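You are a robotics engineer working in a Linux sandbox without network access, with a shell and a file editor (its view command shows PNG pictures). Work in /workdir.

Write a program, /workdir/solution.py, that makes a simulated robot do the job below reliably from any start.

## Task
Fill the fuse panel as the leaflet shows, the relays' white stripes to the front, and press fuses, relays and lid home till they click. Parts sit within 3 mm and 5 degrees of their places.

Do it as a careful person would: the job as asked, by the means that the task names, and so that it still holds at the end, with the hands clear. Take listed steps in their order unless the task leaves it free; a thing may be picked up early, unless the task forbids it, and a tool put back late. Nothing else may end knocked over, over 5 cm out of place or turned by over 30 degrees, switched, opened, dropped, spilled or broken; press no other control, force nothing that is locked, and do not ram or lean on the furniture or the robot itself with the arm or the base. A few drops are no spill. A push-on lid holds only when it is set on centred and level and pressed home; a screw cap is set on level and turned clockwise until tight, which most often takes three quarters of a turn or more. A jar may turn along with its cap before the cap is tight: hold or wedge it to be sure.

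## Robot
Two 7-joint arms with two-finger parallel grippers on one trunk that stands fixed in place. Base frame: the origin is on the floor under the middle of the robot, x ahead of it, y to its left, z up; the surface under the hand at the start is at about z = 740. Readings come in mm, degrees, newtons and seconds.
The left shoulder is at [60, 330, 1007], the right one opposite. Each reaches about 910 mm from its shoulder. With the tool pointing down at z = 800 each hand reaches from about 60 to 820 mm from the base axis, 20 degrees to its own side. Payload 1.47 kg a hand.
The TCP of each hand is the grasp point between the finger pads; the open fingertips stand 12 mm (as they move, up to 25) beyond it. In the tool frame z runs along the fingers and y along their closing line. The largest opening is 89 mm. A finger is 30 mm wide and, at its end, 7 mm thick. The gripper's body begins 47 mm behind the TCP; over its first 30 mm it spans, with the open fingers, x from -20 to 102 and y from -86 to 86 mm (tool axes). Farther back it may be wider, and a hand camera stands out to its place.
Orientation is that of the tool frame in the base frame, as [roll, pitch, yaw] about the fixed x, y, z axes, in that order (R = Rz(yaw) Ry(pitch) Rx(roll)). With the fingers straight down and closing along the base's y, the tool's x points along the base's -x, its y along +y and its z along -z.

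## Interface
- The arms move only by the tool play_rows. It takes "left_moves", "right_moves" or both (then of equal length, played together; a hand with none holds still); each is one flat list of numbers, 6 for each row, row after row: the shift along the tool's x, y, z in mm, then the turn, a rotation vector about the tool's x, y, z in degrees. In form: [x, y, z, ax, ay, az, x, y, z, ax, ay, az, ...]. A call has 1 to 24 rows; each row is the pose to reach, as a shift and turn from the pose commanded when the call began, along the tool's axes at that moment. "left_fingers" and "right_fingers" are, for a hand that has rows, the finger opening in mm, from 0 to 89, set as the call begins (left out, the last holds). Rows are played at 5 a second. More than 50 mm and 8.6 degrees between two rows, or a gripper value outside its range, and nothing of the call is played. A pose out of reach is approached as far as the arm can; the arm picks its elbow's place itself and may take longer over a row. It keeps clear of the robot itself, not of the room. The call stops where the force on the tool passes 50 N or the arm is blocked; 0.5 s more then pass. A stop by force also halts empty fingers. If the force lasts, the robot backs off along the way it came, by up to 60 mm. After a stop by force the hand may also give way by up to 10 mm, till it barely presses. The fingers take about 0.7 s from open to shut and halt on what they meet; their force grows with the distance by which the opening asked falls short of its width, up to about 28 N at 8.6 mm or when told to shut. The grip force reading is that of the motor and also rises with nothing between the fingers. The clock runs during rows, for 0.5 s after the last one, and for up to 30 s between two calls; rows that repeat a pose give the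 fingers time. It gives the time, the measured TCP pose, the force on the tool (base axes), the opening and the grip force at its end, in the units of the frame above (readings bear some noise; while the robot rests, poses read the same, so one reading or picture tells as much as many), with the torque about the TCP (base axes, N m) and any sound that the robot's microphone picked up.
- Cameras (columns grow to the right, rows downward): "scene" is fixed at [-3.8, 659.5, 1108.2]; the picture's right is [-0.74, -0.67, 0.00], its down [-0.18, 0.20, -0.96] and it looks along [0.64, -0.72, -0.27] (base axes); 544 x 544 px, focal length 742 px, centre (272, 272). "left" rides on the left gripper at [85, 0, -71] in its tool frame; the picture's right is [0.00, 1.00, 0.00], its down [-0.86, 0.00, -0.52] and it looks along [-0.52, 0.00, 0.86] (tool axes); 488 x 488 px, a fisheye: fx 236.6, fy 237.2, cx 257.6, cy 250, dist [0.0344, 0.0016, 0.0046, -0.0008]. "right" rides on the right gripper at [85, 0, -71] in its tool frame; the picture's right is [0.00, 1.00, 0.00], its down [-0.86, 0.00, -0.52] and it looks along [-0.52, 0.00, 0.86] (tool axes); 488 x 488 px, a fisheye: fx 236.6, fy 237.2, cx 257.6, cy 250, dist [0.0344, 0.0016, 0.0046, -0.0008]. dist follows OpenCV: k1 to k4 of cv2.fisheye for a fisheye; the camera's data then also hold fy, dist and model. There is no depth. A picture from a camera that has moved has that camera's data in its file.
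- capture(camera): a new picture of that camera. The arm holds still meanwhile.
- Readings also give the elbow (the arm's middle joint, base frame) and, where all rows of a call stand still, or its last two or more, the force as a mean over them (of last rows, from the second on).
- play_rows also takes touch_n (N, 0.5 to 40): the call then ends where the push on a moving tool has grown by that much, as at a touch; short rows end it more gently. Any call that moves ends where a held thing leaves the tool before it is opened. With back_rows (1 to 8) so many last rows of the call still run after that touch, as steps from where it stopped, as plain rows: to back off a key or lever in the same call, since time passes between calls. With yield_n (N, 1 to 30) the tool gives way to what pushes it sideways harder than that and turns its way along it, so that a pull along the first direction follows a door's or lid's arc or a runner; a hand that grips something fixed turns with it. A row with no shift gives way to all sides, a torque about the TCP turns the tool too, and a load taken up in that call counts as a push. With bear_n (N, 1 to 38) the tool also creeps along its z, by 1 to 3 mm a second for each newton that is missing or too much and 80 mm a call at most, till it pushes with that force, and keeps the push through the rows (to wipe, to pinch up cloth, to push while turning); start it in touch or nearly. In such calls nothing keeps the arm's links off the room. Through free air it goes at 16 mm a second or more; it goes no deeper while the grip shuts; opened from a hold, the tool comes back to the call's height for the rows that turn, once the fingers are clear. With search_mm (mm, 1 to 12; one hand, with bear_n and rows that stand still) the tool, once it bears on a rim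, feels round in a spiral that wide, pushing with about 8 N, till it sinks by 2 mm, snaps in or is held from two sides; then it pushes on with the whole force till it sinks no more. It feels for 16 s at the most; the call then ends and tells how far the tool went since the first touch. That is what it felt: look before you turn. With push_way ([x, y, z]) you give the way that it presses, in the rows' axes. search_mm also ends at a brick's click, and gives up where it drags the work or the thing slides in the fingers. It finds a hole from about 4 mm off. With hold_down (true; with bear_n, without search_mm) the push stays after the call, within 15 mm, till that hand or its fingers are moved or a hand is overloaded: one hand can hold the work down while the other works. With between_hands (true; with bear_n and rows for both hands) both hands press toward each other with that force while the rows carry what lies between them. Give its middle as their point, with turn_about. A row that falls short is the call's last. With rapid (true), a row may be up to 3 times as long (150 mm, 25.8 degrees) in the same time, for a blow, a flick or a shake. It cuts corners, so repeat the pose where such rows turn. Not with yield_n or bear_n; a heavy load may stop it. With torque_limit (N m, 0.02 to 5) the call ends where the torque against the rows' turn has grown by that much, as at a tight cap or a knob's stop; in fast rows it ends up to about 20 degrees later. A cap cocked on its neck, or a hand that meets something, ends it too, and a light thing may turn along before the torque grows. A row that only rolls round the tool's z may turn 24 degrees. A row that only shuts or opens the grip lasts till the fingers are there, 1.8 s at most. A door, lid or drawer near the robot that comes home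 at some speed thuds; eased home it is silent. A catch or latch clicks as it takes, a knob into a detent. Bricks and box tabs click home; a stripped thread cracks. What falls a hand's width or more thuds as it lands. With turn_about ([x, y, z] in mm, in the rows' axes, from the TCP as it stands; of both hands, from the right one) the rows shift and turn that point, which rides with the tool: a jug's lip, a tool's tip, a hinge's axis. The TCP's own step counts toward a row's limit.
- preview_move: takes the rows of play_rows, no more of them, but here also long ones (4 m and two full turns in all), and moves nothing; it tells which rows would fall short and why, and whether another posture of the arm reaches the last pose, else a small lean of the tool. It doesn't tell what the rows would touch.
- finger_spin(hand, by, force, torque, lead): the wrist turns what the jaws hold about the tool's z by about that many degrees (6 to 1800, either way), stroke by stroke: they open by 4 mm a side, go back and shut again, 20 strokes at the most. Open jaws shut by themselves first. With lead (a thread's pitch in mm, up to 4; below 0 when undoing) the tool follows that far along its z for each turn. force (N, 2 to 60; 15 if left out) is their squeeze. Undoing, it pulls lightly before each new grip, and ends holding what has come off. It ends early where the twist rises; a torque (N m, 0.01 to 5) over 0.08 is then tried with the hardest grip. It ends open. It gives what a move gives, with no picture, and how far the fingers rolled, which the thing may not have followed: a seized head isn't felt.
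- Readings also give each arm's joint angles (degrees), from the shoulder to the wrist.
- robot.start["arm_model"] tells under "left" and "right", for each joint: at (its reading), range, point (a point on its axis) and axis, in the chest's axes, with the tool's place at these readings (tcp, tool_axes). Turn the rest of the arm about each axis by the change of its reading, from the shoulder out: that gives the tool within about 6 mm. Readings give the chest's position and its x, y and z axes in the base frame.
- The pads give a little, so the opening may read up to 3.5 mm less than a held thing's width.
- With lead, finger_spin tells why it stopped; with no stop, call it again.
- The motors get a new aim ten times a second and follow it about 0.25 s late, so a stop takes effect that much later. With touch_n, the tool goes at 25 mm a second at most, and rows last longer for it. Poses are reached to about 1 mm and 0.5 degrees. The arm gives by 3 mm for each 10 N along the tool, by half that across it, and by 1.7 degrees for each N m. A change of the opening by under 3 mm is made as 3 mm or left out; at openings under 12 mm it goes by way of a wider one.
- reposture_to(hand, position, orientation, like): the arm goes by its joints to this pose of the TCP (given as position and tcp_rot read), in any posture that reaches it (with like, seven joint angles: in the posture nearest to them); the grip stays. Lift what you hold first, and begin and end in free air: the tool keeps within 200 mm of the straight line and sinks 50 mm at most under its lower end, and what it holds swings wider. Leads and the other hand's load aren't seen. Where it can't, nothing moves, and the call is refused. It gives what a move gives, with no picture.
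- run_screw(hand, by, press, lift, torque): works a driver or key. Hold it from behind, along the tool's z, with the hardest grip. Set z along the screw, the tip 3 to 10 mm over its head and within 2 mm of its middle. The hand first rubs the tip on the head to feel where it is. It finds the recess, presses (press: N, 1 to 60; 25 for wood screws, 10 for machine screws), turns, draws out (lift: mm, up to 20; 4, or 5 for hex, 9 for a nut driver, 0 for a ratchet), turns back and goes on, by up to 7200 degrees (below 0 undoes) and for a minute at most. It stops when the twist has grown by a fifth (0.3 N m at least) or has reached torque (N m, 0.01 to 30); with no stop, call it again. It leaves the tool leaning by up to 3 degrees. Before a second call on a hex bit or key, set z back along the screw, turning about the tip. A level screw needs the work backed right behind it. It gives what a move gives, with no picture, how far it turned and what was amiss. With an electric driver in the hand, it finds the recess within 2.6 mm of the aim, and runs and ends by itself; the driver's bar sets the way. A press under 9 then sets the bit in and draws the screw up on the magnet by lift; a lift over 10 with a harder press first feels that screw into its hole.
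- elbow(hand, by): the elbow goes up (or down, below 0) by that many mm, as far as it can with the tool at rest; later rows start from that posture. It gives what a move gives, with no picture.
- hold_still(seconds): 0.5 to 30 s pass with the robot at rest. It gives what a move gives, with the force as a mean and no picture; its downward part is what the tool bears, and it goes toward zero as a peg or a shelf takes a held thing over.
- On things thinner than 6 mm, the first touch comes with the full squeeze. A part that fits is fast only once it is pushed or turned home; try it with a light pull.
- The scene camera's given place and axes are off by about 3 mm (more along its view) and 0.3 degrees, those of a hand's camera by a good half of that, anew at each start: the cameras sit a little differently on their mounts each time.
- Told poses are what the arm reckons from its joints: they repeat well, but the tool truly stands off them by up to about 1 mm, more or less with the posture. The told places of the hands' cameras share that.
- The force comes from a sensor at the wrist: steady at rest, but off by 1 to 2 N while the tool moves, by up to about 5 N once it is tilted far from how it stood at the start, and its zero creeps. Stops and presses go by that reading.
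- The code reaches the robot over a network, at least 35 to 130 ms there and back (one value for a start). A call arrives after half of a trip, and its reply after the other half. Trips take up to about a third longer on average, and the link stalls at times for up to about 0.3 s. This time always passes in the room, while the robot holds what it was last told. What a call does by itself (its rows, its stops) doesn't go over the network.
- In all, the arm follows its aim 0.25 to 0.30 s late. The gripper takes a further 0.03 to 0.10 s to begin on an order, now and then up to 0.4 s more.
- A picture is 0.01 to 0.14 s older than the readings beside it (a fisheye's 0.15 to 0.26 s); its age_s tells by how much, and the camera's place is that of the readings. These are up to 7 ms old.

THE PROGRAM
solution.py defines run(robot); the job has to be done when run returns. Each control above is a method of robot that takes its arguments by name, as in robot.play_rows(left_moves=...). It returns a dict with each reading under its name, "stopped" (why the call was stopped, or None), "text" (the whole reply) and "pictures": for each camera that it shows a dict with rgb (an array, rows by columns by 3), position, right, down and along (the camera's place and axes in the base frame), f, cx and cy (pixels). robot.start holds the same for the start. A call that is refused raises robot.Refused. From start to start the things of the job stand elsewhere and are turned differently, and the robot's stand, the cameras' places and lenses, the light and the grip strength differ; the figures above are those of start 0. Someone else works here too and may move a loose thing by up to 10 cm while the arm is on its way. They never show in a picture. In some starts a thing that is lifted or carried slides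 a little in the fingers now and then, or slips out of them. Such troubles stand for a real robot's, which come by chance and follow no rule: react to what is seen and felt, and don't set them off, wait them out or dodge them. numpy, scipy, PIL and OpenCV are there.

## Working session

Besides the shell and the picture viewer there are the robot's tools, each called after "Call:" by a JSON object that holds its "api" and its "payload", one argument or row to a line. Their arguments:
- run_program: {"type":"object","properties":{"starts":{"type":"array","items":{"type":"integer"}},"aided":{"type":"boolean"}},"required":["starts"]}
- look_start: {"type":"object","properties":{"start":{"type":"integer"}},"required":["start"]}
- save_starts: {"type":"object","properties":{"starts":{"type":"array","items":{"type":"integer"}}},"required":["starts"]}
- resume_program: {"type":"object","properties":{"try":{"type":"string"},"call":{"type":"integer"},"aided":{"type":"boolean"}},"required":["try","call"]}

Start 0 reads:
time_s: 0.0
left_position: [432.8, 246.9, 1091.3]
left_tcp_rot: [180.0, 0.0, 180.0]
left_wrist_force: [0.0, 0.0, 0.0]
left_torque: [0.0, 0.0, 0.0]
left_width: 88.7
left_grasp_force: 0.1
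left_joint angles: [62.5, -25.5, -38.9, 114.8, -15.7, 85.8, -152.4]
left_elbow: [48.1, 424.1, 1288.9]
right_position: [440.7, -143.5, 1054.8]
right_tcp_rot: [-179.9, 0.1, 179.8]
right_wrist_force: [0.0, 0.0, 0.0]
right_torque: [0.0, 0.0, 0.0]
right_width: 88.7
right_grasp_force: 0.1
right_joint angles: [83.3, -17.8, -49.5, 113.7, -13.9, 78.5, -141.7]
right_elbow: [92.9, -392.0, 1295.9]
chest position: [-0.1, -0.0, 1007.1]
chest axes: [[1.0, -0.0002, 0.0], [0.0002, 1.0, 0.0], [0.0, 0.0, 1.0]]
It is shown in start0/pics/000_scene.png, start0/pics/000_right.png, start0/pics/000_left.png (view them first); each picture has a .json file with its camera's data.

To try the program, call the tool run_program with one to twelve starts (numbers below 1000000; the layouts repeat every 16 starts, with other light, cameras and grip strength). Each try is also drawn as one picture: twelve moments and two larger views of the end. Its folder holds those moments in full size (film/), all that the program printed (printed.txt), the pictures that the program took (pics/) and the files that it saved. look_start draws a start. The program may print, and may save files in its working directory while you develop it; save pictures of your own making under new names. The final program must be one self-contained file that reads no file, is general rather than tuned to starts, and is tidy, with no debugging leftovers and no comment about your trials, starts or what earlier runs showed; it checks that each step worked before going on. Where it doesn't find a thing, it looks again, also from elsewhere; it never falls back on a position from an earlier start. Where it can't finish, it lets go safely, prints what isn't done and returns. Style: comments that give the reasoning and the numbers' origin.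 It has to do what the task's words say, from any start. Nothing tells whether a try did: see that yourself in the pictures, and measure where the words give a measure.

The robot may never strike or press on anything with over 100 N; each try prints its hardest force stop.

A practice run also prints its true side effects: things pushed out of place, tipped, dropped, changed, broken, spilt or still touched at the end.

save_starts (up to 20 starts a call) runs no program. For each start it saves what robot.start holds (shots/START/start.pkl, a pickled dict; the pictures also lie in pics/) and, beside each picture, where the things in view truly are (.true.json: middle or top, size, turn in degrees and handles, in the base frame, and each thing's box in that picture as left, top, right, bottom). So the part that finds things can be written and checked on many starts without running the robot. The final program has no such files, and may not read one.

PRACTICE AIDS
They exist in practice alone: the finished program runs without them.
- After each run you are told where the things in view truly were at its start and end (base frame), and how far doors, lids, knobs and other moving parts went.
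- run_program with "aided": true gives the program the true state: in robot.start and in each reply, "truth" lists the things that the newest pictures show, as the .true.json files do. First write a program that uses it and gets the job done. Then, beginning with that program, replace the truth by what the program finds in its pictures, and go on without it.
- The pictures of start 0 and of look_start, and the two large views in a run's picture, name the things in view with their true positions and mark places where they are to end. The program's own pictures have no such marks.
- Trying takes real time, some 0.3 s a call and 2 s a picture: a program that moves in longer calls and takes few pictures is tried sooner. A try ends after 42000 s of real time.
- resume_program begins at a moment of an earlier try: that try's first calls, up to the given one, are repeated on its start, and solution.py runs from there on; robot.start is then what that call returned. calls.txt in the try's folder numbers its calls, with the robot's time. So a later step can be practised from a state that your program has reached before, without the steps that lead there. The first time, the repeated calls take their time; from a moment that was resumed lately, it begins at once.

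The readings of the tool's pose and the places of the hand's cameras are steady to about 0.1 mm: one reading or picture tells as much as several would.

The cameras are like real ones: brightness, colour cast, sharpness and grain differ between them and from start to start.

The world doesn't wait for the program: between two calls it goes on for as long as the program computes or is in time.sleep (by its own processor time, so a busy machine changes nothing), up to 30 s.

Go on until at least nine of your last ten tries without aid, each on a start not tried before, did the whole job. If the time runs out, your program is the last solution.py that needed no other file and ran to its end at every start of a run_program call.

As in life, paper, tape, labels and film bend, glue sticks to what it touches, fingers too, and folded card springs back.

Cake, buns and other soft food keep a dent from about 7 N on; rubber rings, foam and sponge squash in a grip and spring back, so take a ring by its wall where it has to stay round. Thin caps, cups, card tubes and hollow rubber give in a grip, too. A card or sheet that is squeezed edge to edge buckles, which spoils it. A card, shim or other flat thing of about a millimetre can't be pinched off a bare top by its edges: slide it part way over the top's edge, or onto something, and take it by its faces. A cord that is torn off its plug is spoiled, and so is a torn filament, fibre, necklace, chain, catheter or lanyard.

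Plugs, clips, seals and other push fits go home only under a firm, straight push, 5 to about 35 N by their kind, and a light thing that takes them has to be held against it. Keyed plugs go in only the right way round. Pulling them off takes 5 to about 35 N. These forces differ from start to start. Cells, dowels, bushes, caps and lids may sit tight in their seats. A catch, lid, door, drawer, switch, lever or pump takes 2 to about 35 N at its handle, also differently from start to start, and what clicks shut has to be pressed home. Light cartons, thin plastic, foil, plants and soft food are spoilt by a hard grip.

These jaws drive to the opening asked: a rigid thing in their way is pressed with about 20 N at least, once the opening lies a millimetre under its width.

```bash
cd /workdir; ls -laR . | head -50; cat start0/pics/*.json; nproc; free -g; python3 -c "import cv2, scipy, numpy; print(cv2.__version__, scipy.__version__, numpy.__version__)"
```

```text
.:
total 16
drwxr-xr-x  4 agent agent 4096 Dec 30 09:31 .
drwxr-xr-x 22 root  root  4096 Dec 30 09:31 ..
drwxr-xr-x  2 agent agent 4096 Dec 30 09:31 pics
drwxr-xr-x  3 agent agent 4096 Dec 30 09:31 start0

./pics:
total 8
drwxr-xr-x 2 agent agent 4096 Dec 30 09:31 .
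drwxr-xr-x 4 agent agent 4096 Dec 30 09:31 ..

./start0:
total 12
drwxr-xr-x 3 agent agent 4096 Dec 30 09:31 .
drwxr-xr-x 4 agent agent 4096 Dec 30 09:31 ..
drwxr-xr-x 2 agent agent 4096 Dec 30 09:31 pics

./start0/pics:
total 1088
drwxr-xr-x 2 agent agent   4096 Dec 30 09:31 .
drwxr-xr-x 3 agent agent   4096 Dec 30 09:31 ..
-rw-r--r-- 1 agent agent    270 Jan  1  1970 000_left.json
-rw-r--r-- 1 agent agent 304367 Jan  1  1970 000_left.png
-rw-r--r-- 1 agent agent    272 Jan  1  1970 000_right.json
-rw-r--r-- 1 agent agent 359554 Jan  1  1970 000_right.png
-rw-r--r-- 1 agent agent    195 Jan  1  1970 000_scene.json
-rw-r--r-- 1 agent agent 423772 Jan  1  1970 000_scene.png
{"position": [347.0, 245.6, 1161.4], "right": [0.0007, 1.0, 0.0003], "down": [0.8563, -0.0007, 0.5165], "along": [0.5165, -0.0001, -0.8563], "f": 236.6, "cx": 257.6, "cy": 250.0, "fy": 237.2, "dist": [0.0344, 0.0016, 0.0046, -0.0008], "model": "fisheye", "age_s": 0.233}{"position": [355.3, -143.7, 1126.7], "right": [0.0045, 1.0, -0.0014], "down": [0.8557, -0.0031, 0.5174], "along": [0.5174, -0.0035, -0.8557], "f": 236.6, "cx": 257.6, "cy": 250.0, "fy": 237.2, "dist": [0.0344, 0.0016, 0.0046, -0.0008], "model": "fisheye", "age_s": 0.161}{"position": [-3.8, 659.5, 1108.2], "right": [-0.7435, -0.6688, 0.0], "down": [-0.1777, 0.1976, -0.964], "along": [0.6447, -0.7167, -0.2657], "f": 741.5, "cx": 272.0, "cy": 272.0, "age_s": 0.072}2
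               total        used        free      shared  buff/cache   available
Mem:               3           0           3           0           0           3
Swap:              0           0           0
4.12.0 1.16.1 2.3.5
```

View /workdir/start0/pics/000_scene.png

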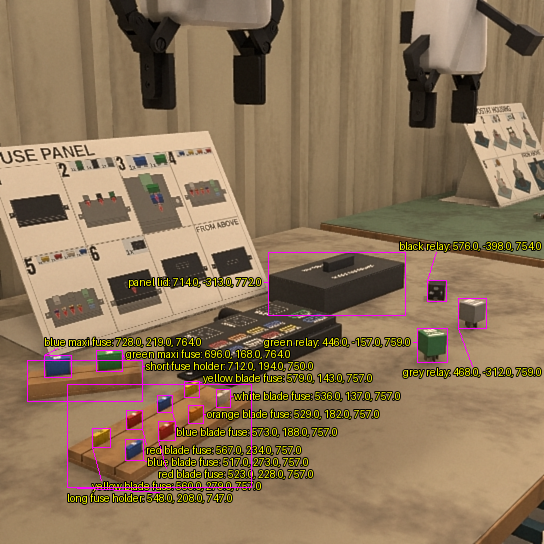

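View /workdir/start0/pics/000_right.png

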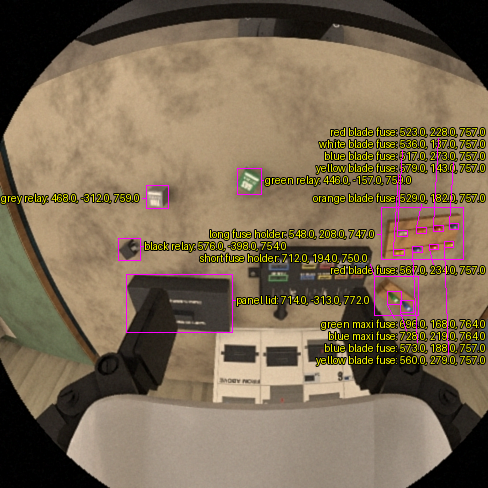

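View /workdir/start0/pics/000_left.png

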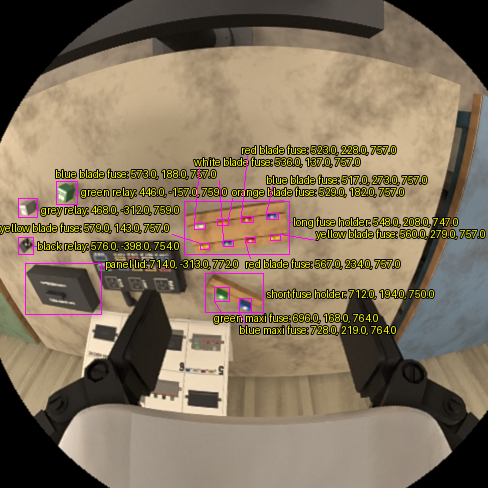

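Call:
{"api": "save_starts", "payload": {
  "starts": [0,1,2,3,4,5,6,7,8,9,10,11,12,13,14,15]
}}

```text
shots/0: start.pkl, pics/000_scene.true.json, pics/000_right.true.json, pics/000_left.true.json
shots/1: start.pkl, pics/000_scene.true.json, pics/000_right.true.json, pics/000_left.true.json
shots/2: start.pkl, pics/000_scene.true.json, pics/000_right.true.json, pics/000_left.true.json
shots/3: start.pkl, pics/000_scene.true.json, pics/000_right.true.json, pics/000_left.true.json
shots/4: start.pkl, pics/000_scene.true.json, pics/000_right.true.json, pics/000_left.true.json
shots/5: start.pkl, pics/000_scene.true.json, pics/000_right.true.json, pics/000_left.true.json
shots/6: start.pkl, pics/000_scene.true.json, pics/000_right.true.json, pics/000_left.true.json
shots/7: start.pkl, pics/000_scene.true.json, pics/000_right.true.json, pics/000_left.true.json
shots/8: start.pkl, pics/000_scene.true.json, pics/000_right.true.json, pics/000_left.true.json
shots/9: start.pkl, pics/000_scene.true.json, pics/000_right.true.json, pics/000_left.true.json
shots/10: start.pkl, pics/000_scene.true.json, pics/000_right.true.json, pics/000_left.true.json
shots/11: start.pkl, pics/000_scene.true.json, pics/000_right.true.json, pics/000_left.true.json
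shots/12: start.pkl, pics/000_scene.true.json, pics/000_right.true.json, pics/000_left.true.json
shots/13: start.pkl, pics/000_scene.true.json, pics/000_right.true.json, pics/000_left.true.json
shots/14: start.pkl, pics/000_scene.true.json, pics/000_right.true.json, pics/000_left.true.json
shots/15: start.pkl, pics/000_scene.true.json, pics/000_right.true.json, pics/000_left.true.json
```

```bash
cd /workdir; ls -R shots/0; cat shots/0/pics/000_scene.true.json; echo; python3 -c "
import pickle
s=pickle.load(open('shots/0/start.pkl','rb'))
for k,v in s.items():
    if k=='pictures':
        for c,p in v.items(): print(c,{a:(b if a!='rgb' else b.shape) for a,b in p.items()})
    else: print(k,repr(v))
"
```

```text
shots/0:
pics
start.pkl

shots/0/pics:
000_left.json
000_left.png
000_left.true.json
000_right.json
000_right.png
000_right.true.json
000_scene.json
000_scene.png
000_scene.true.json
{"time_s": 0.0, "things": [{"name": "grey relay", "centre": [468.0, -312.0, 759.0], "size": [28.0, 28.0, 38.0], "yaw": -98.0, "tilt": 0, "foot_top_z": [740.0, 778.0], "box": [458, 298, 486, 328]}, {"name": "black relay", "centre": [576.0, -398.0, 754.0], "size": [28.0, 28.0, 38.0], "yaw": 116.0, "tilt": 90, "foot_top_z": [740.0, 768.0], "box": [427, 280, 446, 301]}, {"name": "green relay", "centre": [446.0, -157.0, 759.0], "size": [28.0, 28.0, 38.0], "yaw": -120.0, "tilt": 0, "foot_top_z": [740.0, 778.0], "box": [417, 328, 447, 362]}, {"name": "green maxi fuse", "centre": [696.0, 168.0, 764.0], "size": [29.0, 9.0, 34.0], "yaw": -122.0, "tilt": 0, "foot_top_z": [747.0, 782.0], "box": [96, 350, 122, 371]}, {"name": "blue maxi fuse", "centre": [728.0, 219.0, 764.0], "size": [29.0, 9.0, 34.0], "yaw": -122.0, "tilt": 0, "foot_top_z": [747.0, 782.0], "box": [44, 355, 71, 377]}, {"name":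 "red blade fuse", "centre": [567.0, 234.0, 757.0], "size": [19.0, 5.0, 19.0], "yaw": -82.0, "tilt": 0, "foot_top_z": [747.0, 766.0], "box": [126, 410, 142, 429]}, {"name": "orange blade fuse", "centre": [529.0, 182.0, 757.0], "size": [19.0, 5.0, 19.0], "yaw": -82.0, "tilt": 0, "foot_top_z": [747.0, 766.0], "box": [188, 405, 203, 423]}, {"name": "yellow blade fuse", "centre": [579.0, 143.0, 757.0], "size": [19.0, 5.0, 19.0], "yaw": -82.0, "tilt": 0, "foot_top_z": [747.0, 766.0], "box": [184, 381, 199, 397]}, {"name": "blue blade fuse", "centre": [517.0, 273.0, 757.0], "size": [19.0, 5.0, 19.0], "yaw": -82.0, "tilt": 0, "foot_top_z": [747.0, 766.0], "box": [125, 439, 143, 460]}, {"name": "blue blade fuse", "centre": [573.0, 188.0, 757.0], "size": [19.0, 5.0, 19.0], "yaw": -82.0, "tilt": 0, "foot_top_z": [747.0, 766.0], "box": [157, 395, 172, 412]}, {"name": "white blade fuse", "centre": [536.0, 137.0, 757.0], "size": [19.0, 5.0, 19.0], "yaw": -82.0, "tilt": 0, "foot_top_z": [747.0, 766.0], "box": [216, 389, 230, 407]}, {"name": "red blade fuse", "centre": [523.0, 228.0, 757.0], "size": [19.0, 5.0, 19.0], "yaw": -82.0, "tilt": 0, "foot_top_z": [747.0, 766.0], "box": [158, 421, 175, 440]}, {"name": "yellow blade fuse", "centre": [560.0, 279.0, 757.0], "size": [19.0, 5.0, 19.0], "yaw": -82.0, "tilt": 0, "foot_top_z": [747.0, 766.0], "box": [92, 428, 110, 447]}, {"name": "panel lid", "centre": [714.0, -313.0, 772.0], "size": [217.0, 119.0, 64.0], "yaw": -92.0, "tilt": 0, "foot_top_z": [740.0, 804.0], "box": [268, 252, 405, 315]}, {"name": "long fuse holder", "centre": [548.0, 208.0, 747.0], "size": [190.0, 84.0, 14.0], "yaw": -82.0, "tilt": 0, "foot_top_z": [740.0, 754.0], "box": [67, 384, 251, 487]}, {"name": "short fuse holder", "centre": [712.0, 194.0, 750.0], "size": [130.0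, 40.0, 20.0], "yaw": -122.0, "tilt": 0, "foot_top_z": [740.0, 760.0], "box": [27, 360, 142, 401]}]}
stopped None
text 'time_s: 0.0\nleft_position: [432.8, 246.9, 1091.3]\nleft_tcp_rot: [180.0, 0.0, 180.0]\nleft_wrist_force: [0.0, 0.0, 0.0]\nleft_torque: [0.0, 0.0, 0.0]\nleft_width: 88.7\nleft_grasp_force: 0.1\nleft_joint angles: [62.5, -25.5, -38.9, 114.8, -15.7, 85.8, -152.4]\nleft_elbow: [48.1, 424.1, 1288.9]\nright_position: [440.7, -143.5, 1054.8]\nright_tcp_rot: [-179.9, 0.1, 179.8]\nright_wrist_force: [0.0, 0.0, 0.0]\nright_torque: [0.0, 0.0, 0.0]\nright_width: 88.7\nright_grasp_force: 0.1\nright_joint angles: [83.3, -17.8, -49.5, 113.7, -13.9, 78.5, -141.7]\nright_elbow: [92.9, -392.0, 1295.9]\nchest position: [-0.1, -0.0, 1007.1]\nchest axes: [[1.0, -0.0002, 0.0], [0.0002, 1.0, 0.0], [0.0, 0.0, 1.0]]'
time_s 0.0
left_position [432.8, 246.9, 1091.3]
left_tcp_rot [180.0, 0.0, 180.0]
left_wrist_force [0.0, 0.0, 0.0]
left_torque [0.0, 0.0, 0.0]
left_width 88.7
left_grasp_force 0.1
left_joint angles [62.5, -25.5, -38.9, 114.8, -15.7, 85.8, -152.4]
left_elbow [48.1, 424.1, 1288.9]
right_position [440.7, -143.5, 1054.8]
right_tcp_rot [-179.9, 0.1, 179.8]
right_wrist_force [0.0, 0.0, 0.0]
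right_torque [0.0, 0.0, 0.0]
right_width 88.7
right_grasp_force 0.1
right_joint angles [83.3, -17.8, -49.5, 113.7, -13.9, 78.5, -141.7]
right_elbow [92.9, -392.0, 1295.9]
chest position [-0.1, -0.0, 1007.1]
chest axes [[1.0, -0.0002, 0.0], [0.0002, 1.0, 0.0], [0.0, 0.0, 1.0]]
scene {'position': array([  -3.8,  659.5, 1108.2]), 'right': array([-0.7435, -0.6688,  0.    ]), 'down': array([-0.1777,  0.1976, -0.964 ]), 'along': array([ 0.6447, -0.7167, -0.2657]), 'f': 741.5, 'cx': 272.0, 'cy': 272.0, 'age_s': 0.072, 'rgb': (544, 544, 3)}
right {'position': array([ 355.3, -143.7, 1126.7]), 'right': array([ 0.0045,  1.    , -0.0014]), 'down': array([ 0.8557, -0.0031,  0.5174]), 'along': array([ 0.5174, -0.0035, -0.8557]), 'f': 236.6, 'cx': 257.6, 'cy': 250.0, 'fy': 237.2, 'dist': array([ 0.0344,  0.0016,  0.0046, -0.0008]), 'model': 'fisheye', 'age_s': 0.161, 'rgb': (488, 488, 3)}
left {'position': array([ 347. ,  245.6, 1161.4]), 'right': array([7.e-04, 1.e+00, 3.e-04]), 'down': array([ 8.563e-01, -7.000e-04,  5.165e-01]), 'along': array([ 5.165e-01, -1.000e-04, -8.563e-01]), 'f': 236.6, 'cx': 257.6, 'cy': 250.0, 'fy': 237.2, 'dist': array([ 0.0344,  0.0016,  0.0046, -0.0008]), 'model': 'fisheye', 'age_s': 0.233, 'rgb': (488, 488, 3)}
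arm_model {'left': {'at': [62.47, -25.48, -38.87, 114.77, -15.74, 85.76, -152.35], 'range': [[-175.0, 175.0], [-116.0, 118.0], [-175.0, 175.0], [-3.0, 181.0], [-175.0, 175.0], [-95.0, 178.0], [-175.0, 175.0]], 'point': [[60.0, 330.0, 0.0], [60.0, 330.0, 0.0], [1.7, 441.8, 264.5], [48.0, 424.3, 282.1], [365.3, 282.0, 331.1], [365.3, 282.0, 331.1], [432.6, 246.8, 234.1]], 'axis': [[0.0, 0.0, -1.0], [0.8868, 0.4622, 0.0], [0.1988, -0.3815, -0.9027], [0.4285, 0.8623, -0.27], [-0.8836, 0.4623, 0.0742], [0.4637, 0.886, 0.0005], [0.0, -0.0005, 1.0]], 'slides': [False, False, False, False, False, False, False], 'tcp': [432.6, 246.9, 84.3], 'tool_axes': [[-1.0, -0.0004, 0.0], [-0.0004, 1.0, 0.0005], [0.0, 0.0005, -1.0]]}, 'right': {'at': [83.33, -17.84, -49.48, 113.66, -13.86, 78.47, -141.73], 'range': [[-175.0, 175.0], [-116.0, 118.0], [-175.0, 175.0], [-3.0, 181.0], [-175.0, 175.0], [-95.0, 178.0], [-175.0, 175.0]], 'point': [[60.0, -330.0, 0.0], [60.0, -330.0, 0.0], [49.6, -419.2, 278.9], [93.0, -391.5, 289.4], [380.5, -189.9, 294.7], [380.5, -189.9, 294.7], [440.4, -143.2, 197.8]], 'axis': [[0.0, 0.0, 1.0], [-0.9932, 0.1161, 0.0], [-0.0356, -0.3043, 0.9519], [-0.5613, 0.7942, 0.2329], [0.7716, 0.6039, -0.1997], [-0.6166, 0.7873, -0.0018], [0.0013, -0.0013, -1.0]], 'slides': [False, False, False, False, False, False, False], 'tcp': [440.6, -143.4, 48.0], 'tool_axes': [[-1.0, 0.0035, -0.0013], [0.0035, 1.0, -0.0013], [0.0013, -0.0013, -1.0]]}}
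```

```bash
cd /workdir; mkdir -p tools view; cat > tools/sheet.py <<'E'
import pickle,sys,numpy as np,cv2
def sheet(ims,cols,path):
    h=max(i.shape[0] for i in ims);w=max(i.shape[1] for i in ims)
    rows=(len(ims)+cols-1)//cols
    o=np.zeros((rows*h,cols*w,3),np.uint8)
    for k,i in enumerate(ims):
        o[k//cols*h:k//cols*h+i.shape[0],k%cols*w:k%cols*w+i.shape[1]]=i
    cv2.imwrite(path,o[...,::-1])
if __name__=='__main__':
    S=[pickle.load(open(f'shots/{i}/start.pkl','rb')) for i in range(16)]
    for g in range(2):
        sheet([s['pictures']['scene']['rgb'] for s in S[g*8:g*8+8]],4,f'view/scene{g}.png')
    cv2.imwrite('view/s0.png',cv2.resize(S[0]['pictures']['scene']['rgb'][120:400,0:360,::-1],None,fx=4,fy=4,interpolation=cv2.INTER_CUBIC))
E
python3 tools/sheet.py
python3 - <<'E'
import json,pickle
for i in range(16):
    s=pickle.load(open(f'/workdir/shots/{i}/start.pkl','rb'))
    print('---',i,s['left_position'],s['right_position'],s['pictures']['scene']['position'], s['chest position'])
    T={}
    for c in ['scene','left','right']:
        for t in json.load(open(f'/workdir/shots/{i}/pics/000_{c}.true.json'))['things']:
            T[(t['name'],tuple(t['centre']))]=t
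    print('  '+'; '.join(f"{t['name']} {[int(x) for x in t['centre']]} y{t['yaw']:.0f} t{t['tilt']}" for k,t in sorted(T.items()) if 'blade' not in t['name']))
    print('  ',sorted(t['name'].split()[0] for t in T.values() if 'blade' in t['name']))
E
```

```text
--- 0 [432.8, 246.9, 1091.3] [440.7, -143.5, 1054.8] [  -3.8  659.5 1108.2] [-0.1, -0.0, 1007.1]
  black relay [576, -398, 754] y116 t90; blue maxi fuse [728, 219, 764] y-122 t0; green maxi fuse [696, 168, 764] y-122 t0; green relay [446, -157, 759] y-120 t0; grey relay [468, -312, 759] y-98 t0; long fuse holder [548, 208, 747] y-82 t0; panel lid [714, -313, 772] y-92 t0; short fuse holder [712, 194, 750] y-122 t0
   ['blue', 'blue', 'orange', 'red', 'red', 'white', 'yellow', 'yellow']
--- 1 [396.4, 238.5, 1052.5] [430.5, -169.6, 1026.1] [ 364.2  493.6 1551.8] [0.1, -0.0, 1007.0]
  black relay [536, -332, 759] y-117 t0; blue maxi fuse [728, 148, 764] y-88 t0; green maxi fuse [730, 88, 764] y-88 t0; green relay [570, -230, 754] y-92 t90; grey relay [599, -334, 759] y-123 t0; long fuse holder [607, 175, 747] y-61 t0; panel lid [781, -336, 772] y-109 t0
   ['blue', 'blue', 'orange', 'red', 'red', 'white', 'yellow', 'yellow']
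--- 2 [444.1, 130.1, 1033.4] [396.9, -238.5, 1079.3] [  139.3 -1123.4  1687.5] [0.1, 0.0, 1007.1]
  black relay [479, -491, 754] y-87 t90; blue maxi fuse [770, 86, 764] y-61 t0; green maxi fuse [799, 34, 764] y-61 t0; green relay [489, -405, 759] y-125 t0; grey relay [470, -318, 759] y-123 t0; long fuse holder [510, 25, 747] y-118 t0; panel lid [658, -505, 772] y-98 t0; short fuse holder [784, 60, 750] y-61 t0
   ['blue', 'blue', 'orange', 'red', 'red', 'white', 'yellow', 'yellow']
--- 3 [376.0, 269.9, 1093.0] [438.9, -147.3, 1054.9] [ 373.6  575.3 1523.9] [-0.0, -0.0, 1006.8]
  black relay [526, -290, 759] y-109 t0; blue maxi fuse [773, 278, 764] y-65 t0; green maxi fuse [798, 223, 764] y-65 t0; green relay [560, -169, 759] y-84 t0; grey relay [508, -232, 759] y-79 t0; long fuse holder [518, 189, 747] y-68 t0; panel lid [708, -272, 772] y-85 t0
   ['blue', 'blue', 'orange', 'red', 'red', 'white', 'yellow', 'yellow']
--- 4 [375.2, 270.4, 1097.8] [386.3, -65.1, 1085.0] [ 354.6  765.7 1148. ] [0.0, 0.0, 1007.0]
  black relay [468, -255, 759] y-125 t0; blue maxi fuse [764, 265, 764] y-99 t0; green maxi fuse [754, 206, 764] y-99 t0; green relay [595, -285, 754] y146 t90; grey relay [582, -183, 759] y-61 t0; long fuse holder [569, 168, 747] y-58 t0; panel lid [719, -295, 772] y-81 t0
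   ['blue', 'blue', 'orange', 'red', 'red', 'white', 'yellow', 'yellow']
--- 5 [454.7, 323.0, 1052.1] [454.6, -87.8, 1045.6] [ 440.7  703.5 1436. ] [-0.0, -0.0, 1006.9]
  black relay [650, -267, 754] y-148 t90; blue maxi fuse [828, 211, 764] y-99 t0; green maxi fuse [818, 151, 764] y-99 t0; green relay [608, -202, 759] y-89 t0; grey relay [531, -202, 759] y-85 t0; long fuse holder [620, 202, 747] y-75 t0; panel lid [784, -288, 772] y-72 t0
   ['blue', 'blue', 'orange', 'red', 'red', 'white', 'yellow', 'yellow']
--- 6 [411.5, 213.2, 1047.1] [369.0, -130.2, 1073.2] [ 432.4  721.7 1285.3] [0.0, -0.1, 1007.1]
  black relay [547, -418, 759] y-121 t0; blue maxi fuse [812, 231, 764] y-105 t0; green maxi fuse [797, 173, 764] y-105 t0; green relay [422, -202, 759] y-57 t0; grey relay [500, -255, 759] y-96 t0; long fuse holder [586, 185, 747] y-59 t0; panel lid [714, -343, 772] y-95 t0
   ['blue', 'blue', 'orange', 'red', 'red', 'white', 'yellow', 'yellow']
--- 7 [379.0, 265.3, 1065.0] [446.4, -122.4, 1020.5] [  -4.8  651.5 1198.8] [0.1, -0.0, 1006.9]
  black relay [473, -384, 754] y-116 t90; blue maxi fuse [680, 200, 764] y-127 t0; green maxi fuse [644, 152, 764] y-127 t0; green relay [489, -200, 759] y-79 t0; grey relay [432, -293, 759] y-121 t0; long fuse holder [501, 241, 747] y-104 t0; panel lid [652, -334, 772] y-98 t0; short fuse holder [662, 176, 750] y-127 t0
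   ['blue', 'blue', 'orange', 'red', 'red', 'white', 'yellow', 'yellow']
--- 8 [471.5, 235.6, 1006.7] [485.2, -216.8, 998.3] [ 239.1  668.3 1281.3] [0.0, -0.0, 1007.2]
  black relay [455, -486, 759] y-122 t0; blue maxi fuse [721, 126, 764] y-76 t0; green maxi fuse [736, 68, 764] y-76 t0; green relay [549, -308, 759] y-107 t0; grey relay [517, -383, 759] y-66 t0; long fuse holder [516, 138, 747] y-83 t0; panel lid [699, -419, 772] y-119 t0; short fuse holder [728, 97, 750] y-76 t0
   ['blue', 'blue', 'orange', 'red', 'red', 'white', 'yellow', 'yellow']
--- 9 [419.8, 194.7, 1032.7] [372.7, -121.4, 1070.9] [ 494.4  583.  1498.8] [0.1, 0.0, 1007.1]
  black relay [608, -476, 754] y-123 t90; blue maxi fuse [740, 222, 764] y-89 t0; green maxi fuse [742, 162, 764] y-89 t0; green relay [637, -342, 754] y85 t90; grey relay [523, -346, 754] y27 t90; long fuse holder [616, 143, 747] y-121 t0; panel lid [768, -441, 772] y-106 t0; short fuse holder [741, 192, 750] y-89 t0
   ['blue', 'blue', 'orange', 'red', 'red', 'white', 'yellow', 'yellow']
--- 10 [495.5, 334.9, 992.2] [501.9, -107.6, 992.3] [ 580.2 -594.9 1607.8] [-0.0, -0.1, 1006.9]
  black relay [600, -285, 759] y-85 t0; blue maxi fuse [664, 286, 764] y-52 t0; green maxi fuse [702, 239, 764] y-52 t0; green relay [463, -126, 759] y-74 t0; grey relay [537, -191, 754] y135 t90; long fuse holder [553, 149, 747] y-81 t0; panel lid [716, -285, 772] y-77 t0; short fuse holder [683, 262, 750] y-52 t0
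   ['blue', 'blue', 'orange', 'red', 'red', 'white', 'yellow', 'yellow']
--- 11 [352.8, 169.4, 1097.8] [435.8, -155.2, 1007.7] [ 197.1  543.8 1460.6] [0.1, 0.2, 1006.9]
  black relay [478, -399, 759] y-117 t0; blue maxi fuse [719, 159, 764] y-87 t0; green maxi fuse [722, 99, 764] y-87 t0; green relay [507, -283, 759] y-87 t0; grey relay [417, -325, 759] y-74 t0; long fuse holder [486, 114, 747] y-62 t0; panel lid [692, -354, 772] y-82 t0
   ['blue', 'blue', 'orange', 'red', 'red', 'white', 'yellow', 'yellow']
--- 12 [492.0, 207.7, 992.3] [428.0, -175.5, 1070.3] [ 548.3 1054.1 1186.4] [0.1, -0.0, 1007.0]
  black relay [593, -501, 759] y-56 t0; blue maxi fuse [794, 90, 764] y-69 t0; green maxi fuse [815, 34, 764] y-69 t0; green relay [496, -337, 759] y-105 t0; grey relay [537, -422, 759] y-85 t0; long fuse holder [586, 98, 747] y-114 t0; panel lid [748, -508, 772] y-69 t0; short fuse holder [805, 62, 750] y-69 t0
   ['blue', 'blue', 'orange', 'red', 'red', 'white', 'yellow', 'yellow']
--- 13 [418.5, 256.6, 1094.8] [448.3, -115.2, 992.2] [ 327.7 1083.6 1328. ] [-0.1, -0.1, 1007.0]
  black relay [408, -395, 759] y-118 t0; blue maxi fuse [702, 223, 764] y-63 t0; green maxi fuse [729, 169, 764] y-63 t0; green relay [481, -192, 754] y-115 t90; grey relay [533, -329, 759] y-71 t0; long fuse holder [570, 169, 747] y-97 t0; panel lid [761, -362, 772] y-34 t0
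   ['blue', 'blue', 'orange', 'red', 'red', 'white', 'yellow', 'yellow']
--- 14 [375.6, 270.4, 1097.7] [447.9, -115.8, 1044.5] [ 230.1  603.2 1526. ] [0.0, -0.1, 1007.1]
  black relay [468, -337, 759] y-85 t0; blue maxi fuse [669, 222, 764] y-74 t0; green maxi fuse [685, 165, 764] y-74 t0; green relay [502, -258, 754] y161 t90; grey relay [476, -195, 759] y-85 t0; long fuse holder [576, 258, 747] y-87 t0; panel lid [686, -327, 772] y-104 t0
   ['blue', 'blue', 'orange', 'red', 'red', 'white', 'yellow', 'yellow']
--- 15 [409.0, 218.1, 1098.0] [384.5, -73.7, 1082.7] [  47.9  580.5 1228.9] [-0.2, 0.0, 1007.1]
  black relay [602, -366, 759] y-124 t0; blue maxi fuse [750, 229, 764] y-79 t0; green maxi fuse [762, 171, 764] y-79 t0; green relay [525, -219, 759] y-100 t0; grey relay [570, -304, 759] y-102 t0; long fuse holder [620, 263, 747] y-112 t0; panel lid [716, -316, 772] y-91 t0
   ['blue', 'blue', 'orange', 'red', 'red', 'white', 'yellow', 'yellow']
```

View /workdir/view/s0.png

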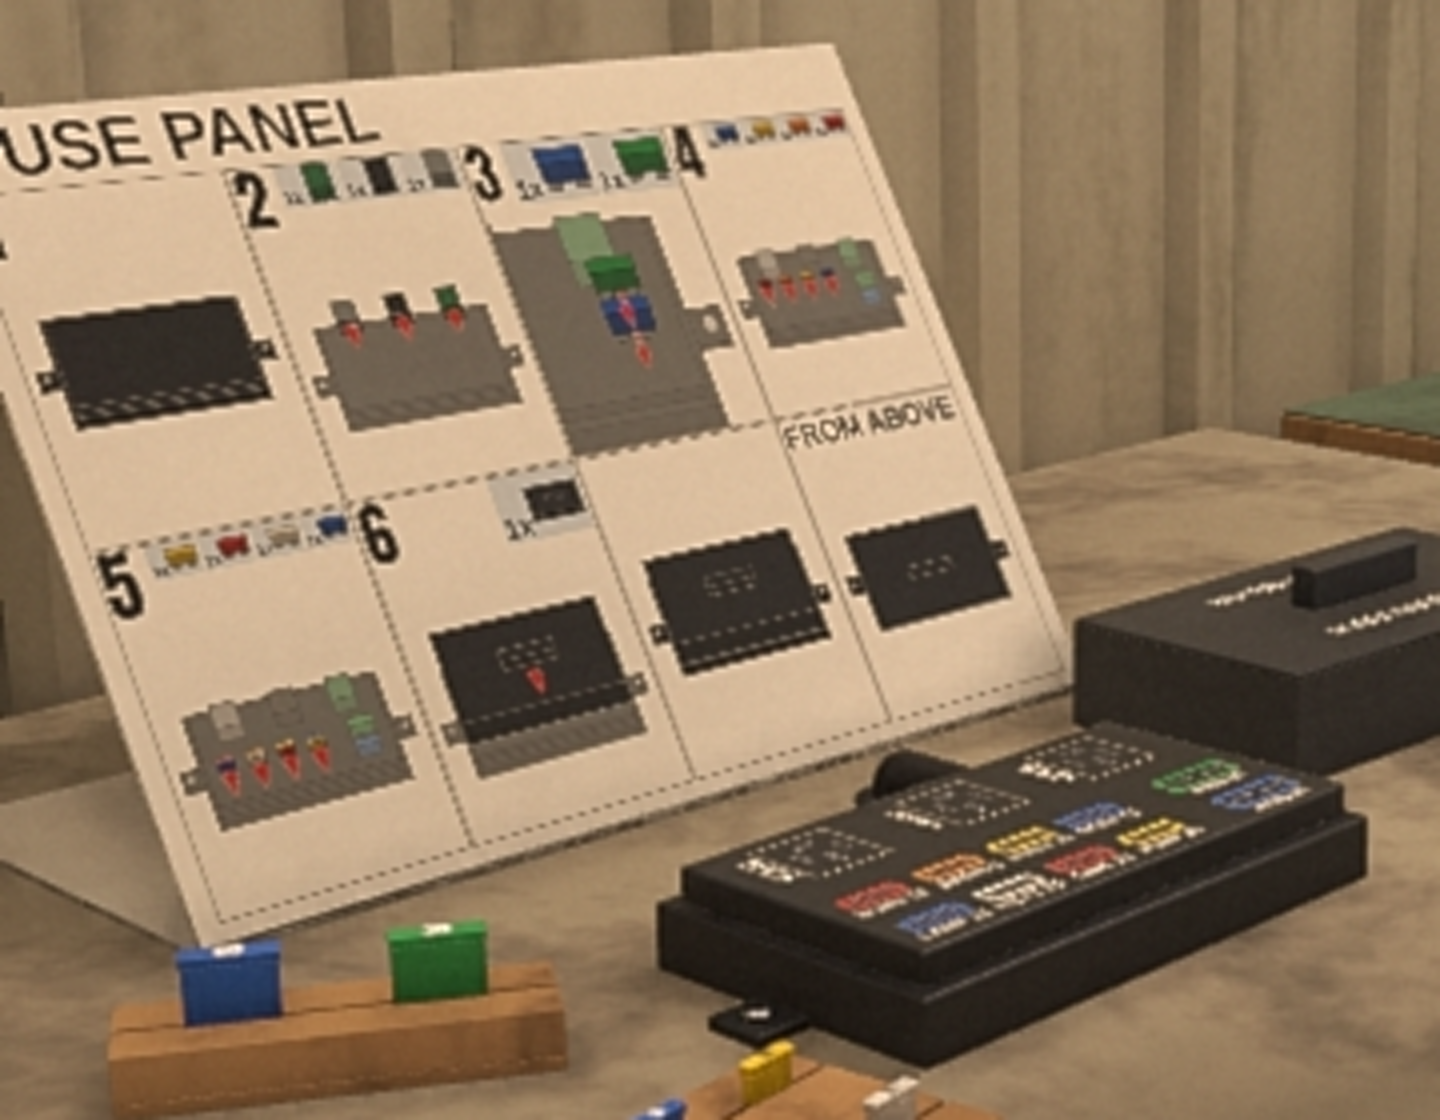

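View /workdir/view/scene0.png

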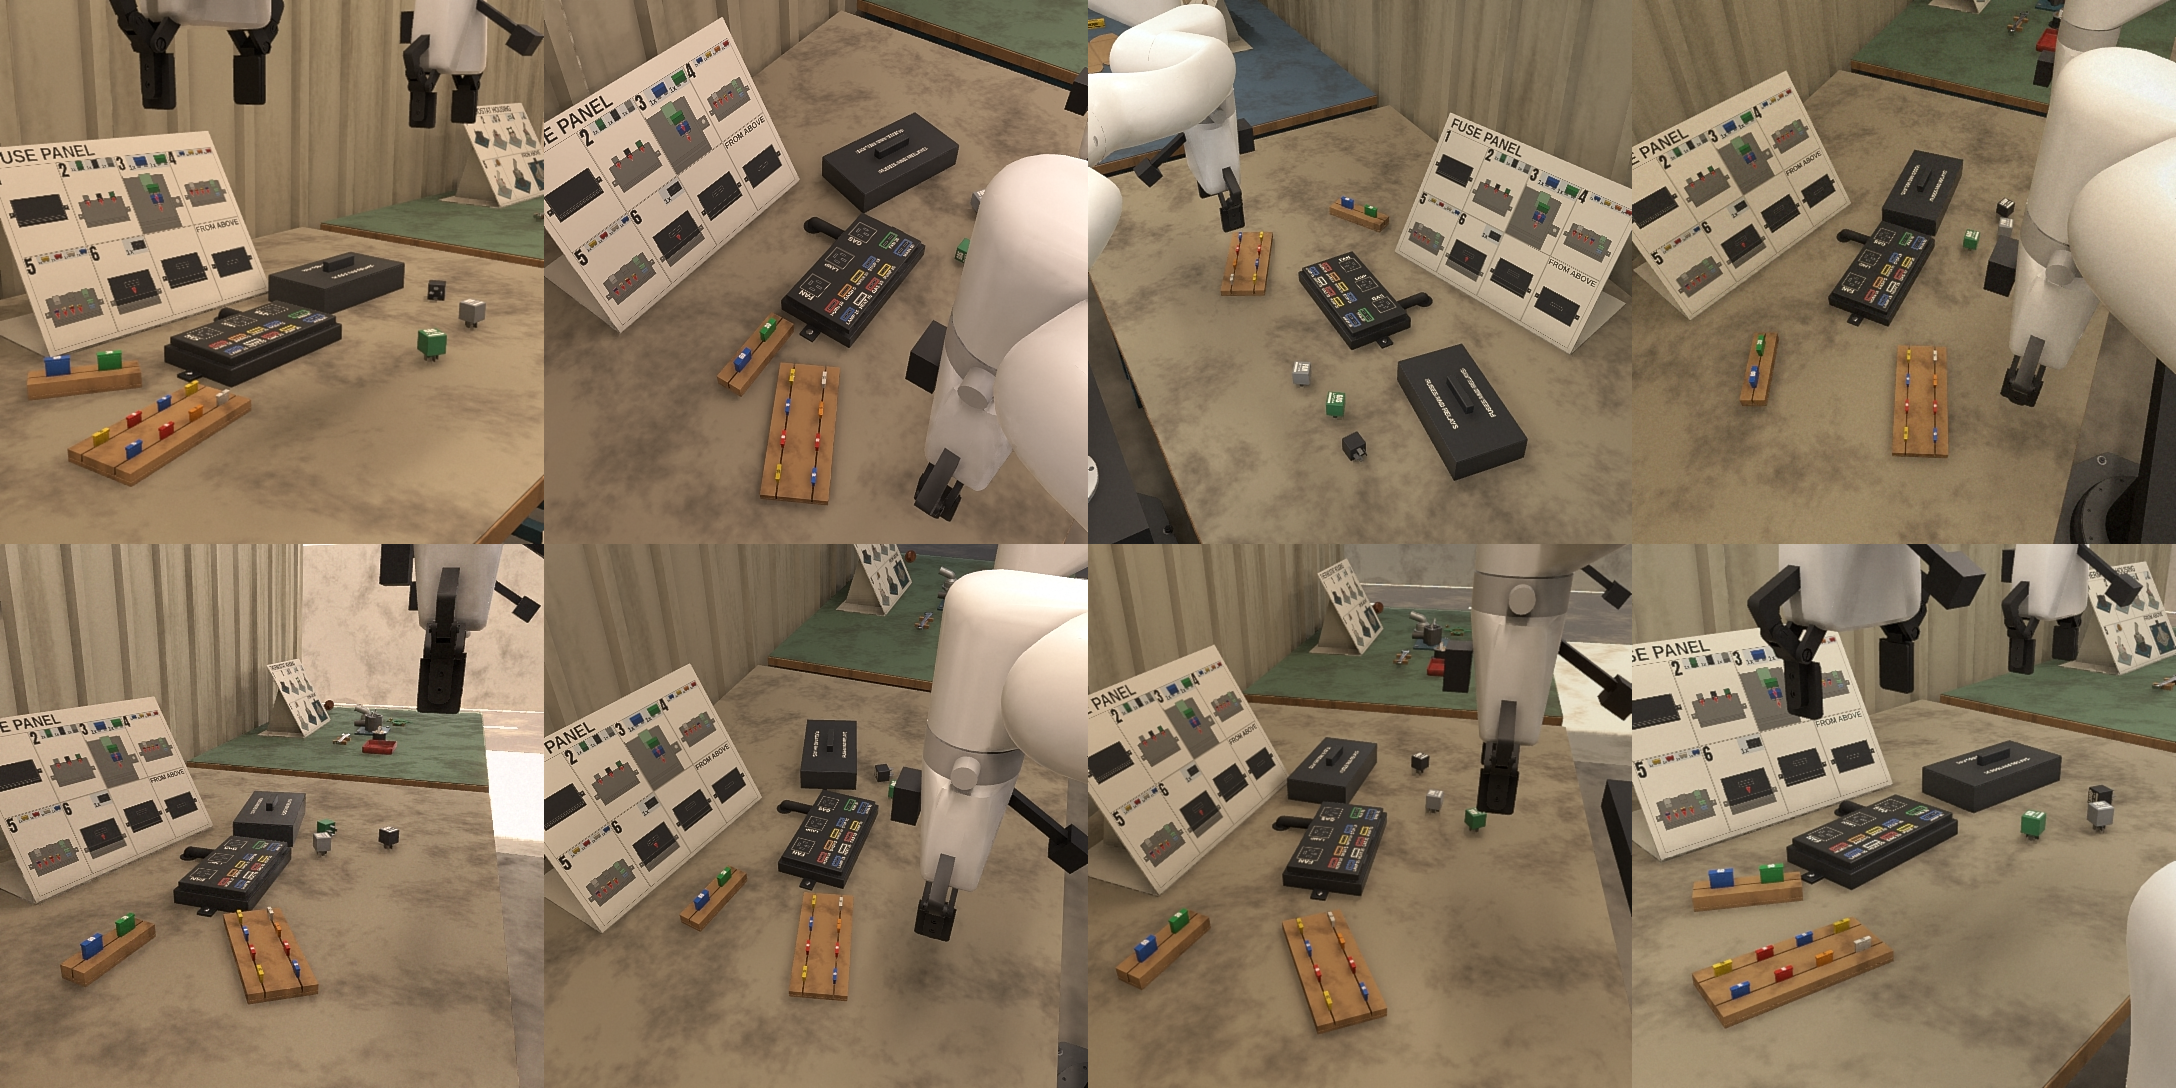

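View /workdir/view/scene1.png

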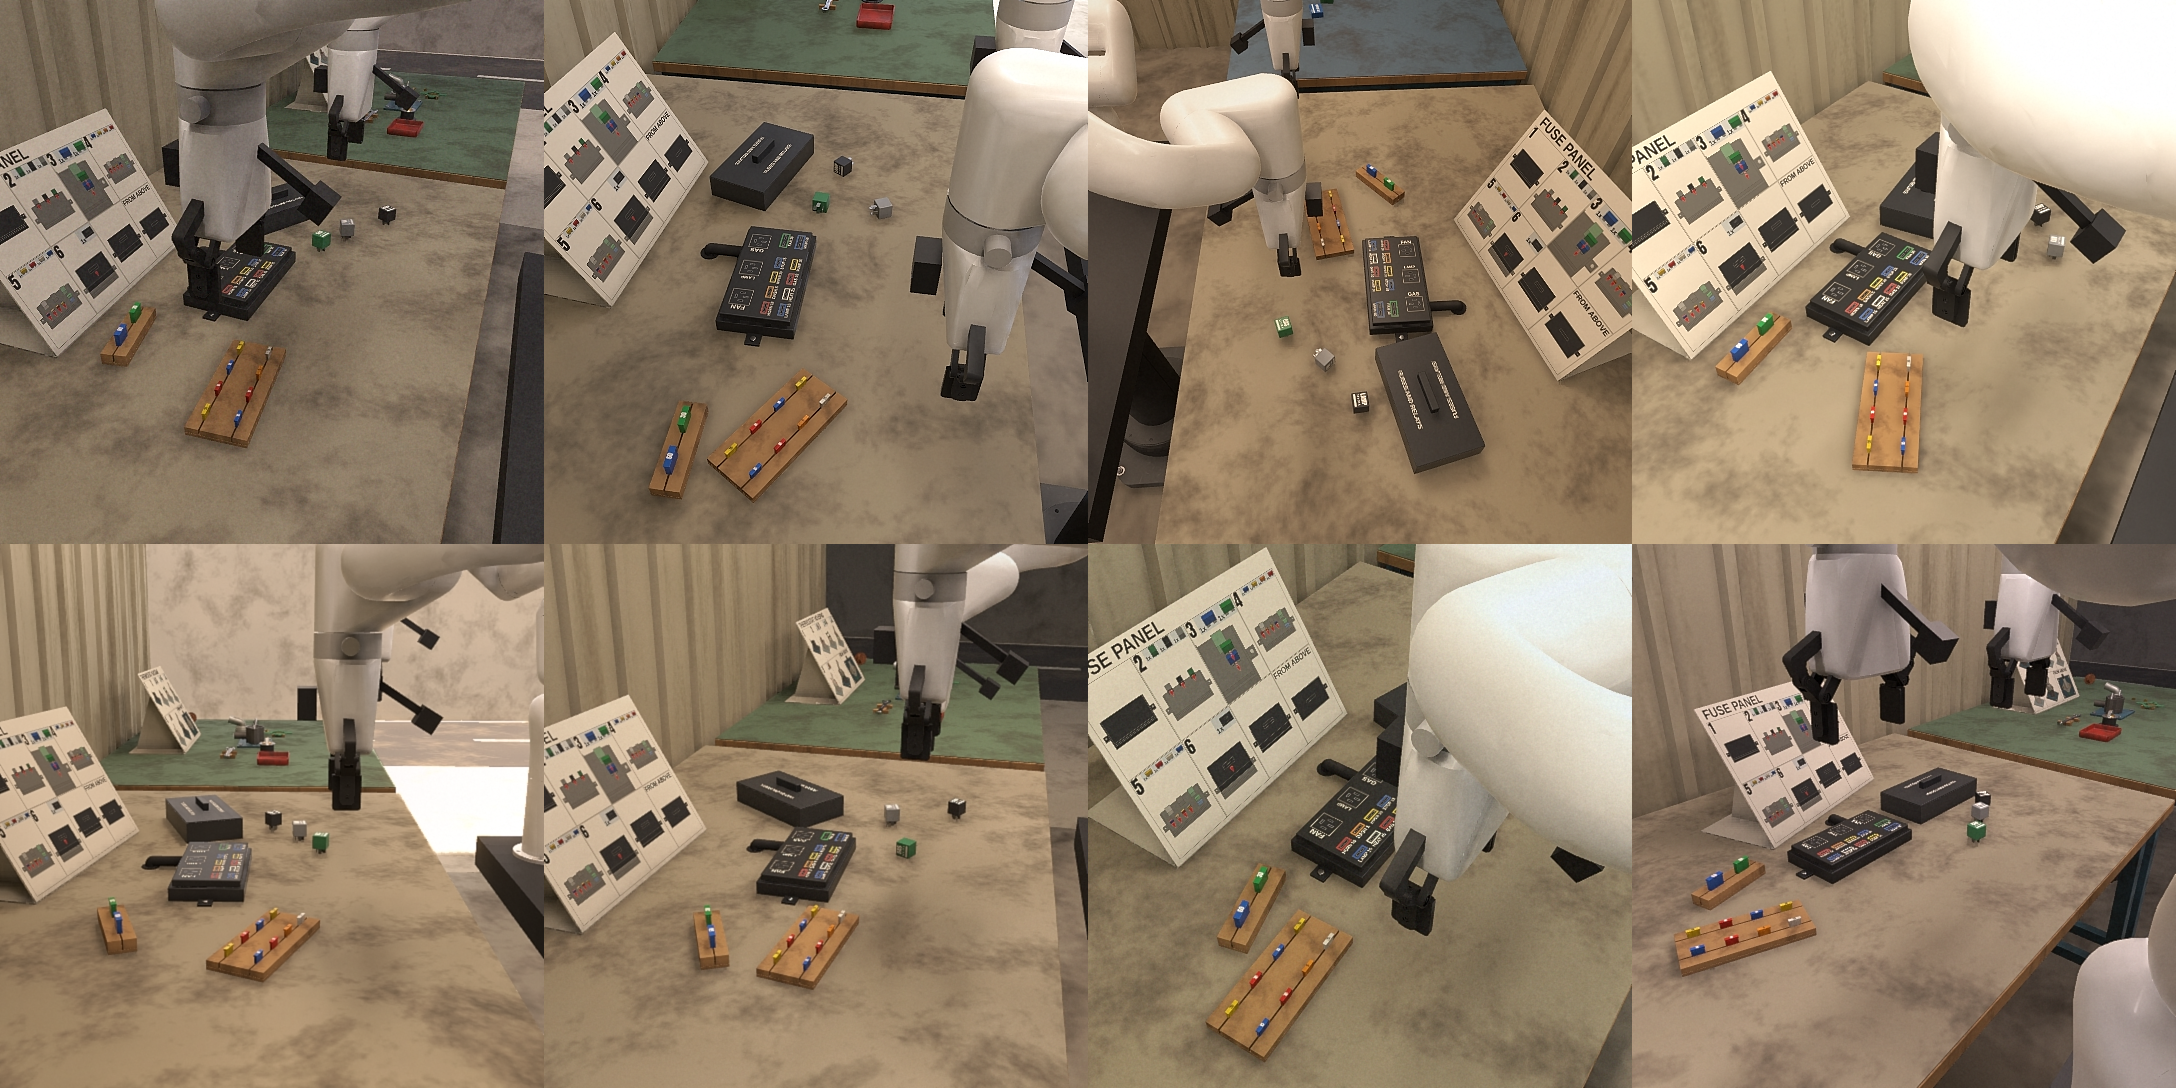

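Call:
{"api": "look_start", "payload": {
  "start": 9
}}

```text
time_s: 0.0
left_position: [419.8, 194.7, 1032.7]
left_tcp_rot: [179.9, -0.1, 179.9]
left_wrist_force: [0.0, 0.0, 0.0]
left_torque: [0.0, 0.0, 0.0]
left_width: 88.8
left_grasp_force: 0.1
left_joint angles: [38.6, -19.0, -15.5, 124.5, -5.3, 74.0, -154.7]
left_elbow: [32.1, 371.0, 1301.0]
right_position: [372.7, -121.4, 1070.9]
right_tcp_rot: [179.9, 0.0, 179.9]
right_wrist_force: [0.0, 0.0, 0.0]
right_torque: [0.0, 0.0, 0.0]
right_width: 88.8
right_grasp_force: 0.0
right_joint angles: [62.1, -22.1, -23.1, 119.8, -8.6, 80.7, -138.0]
right_elbow: [46.9, -398.0, 1297.1]
chest position: [0.1, 0.0, 1007.1]
chest axes: [[1.0, -0.0002, 0.0], [0.0002, 1.0, 0.0], [0.0, 0.0, 1.0]]
pictures: runs/002_start9/pics/000_scene.png, runs/002_start9/pics/000_right.png, runs/002_start9/pics/000_left.png
```

```bash
cd /workdir; ls; ls runs runs/*
```

```text
pics
runs
shots
start0
tools
view
runs:
002_start9

runs/002_start9:
pics
```

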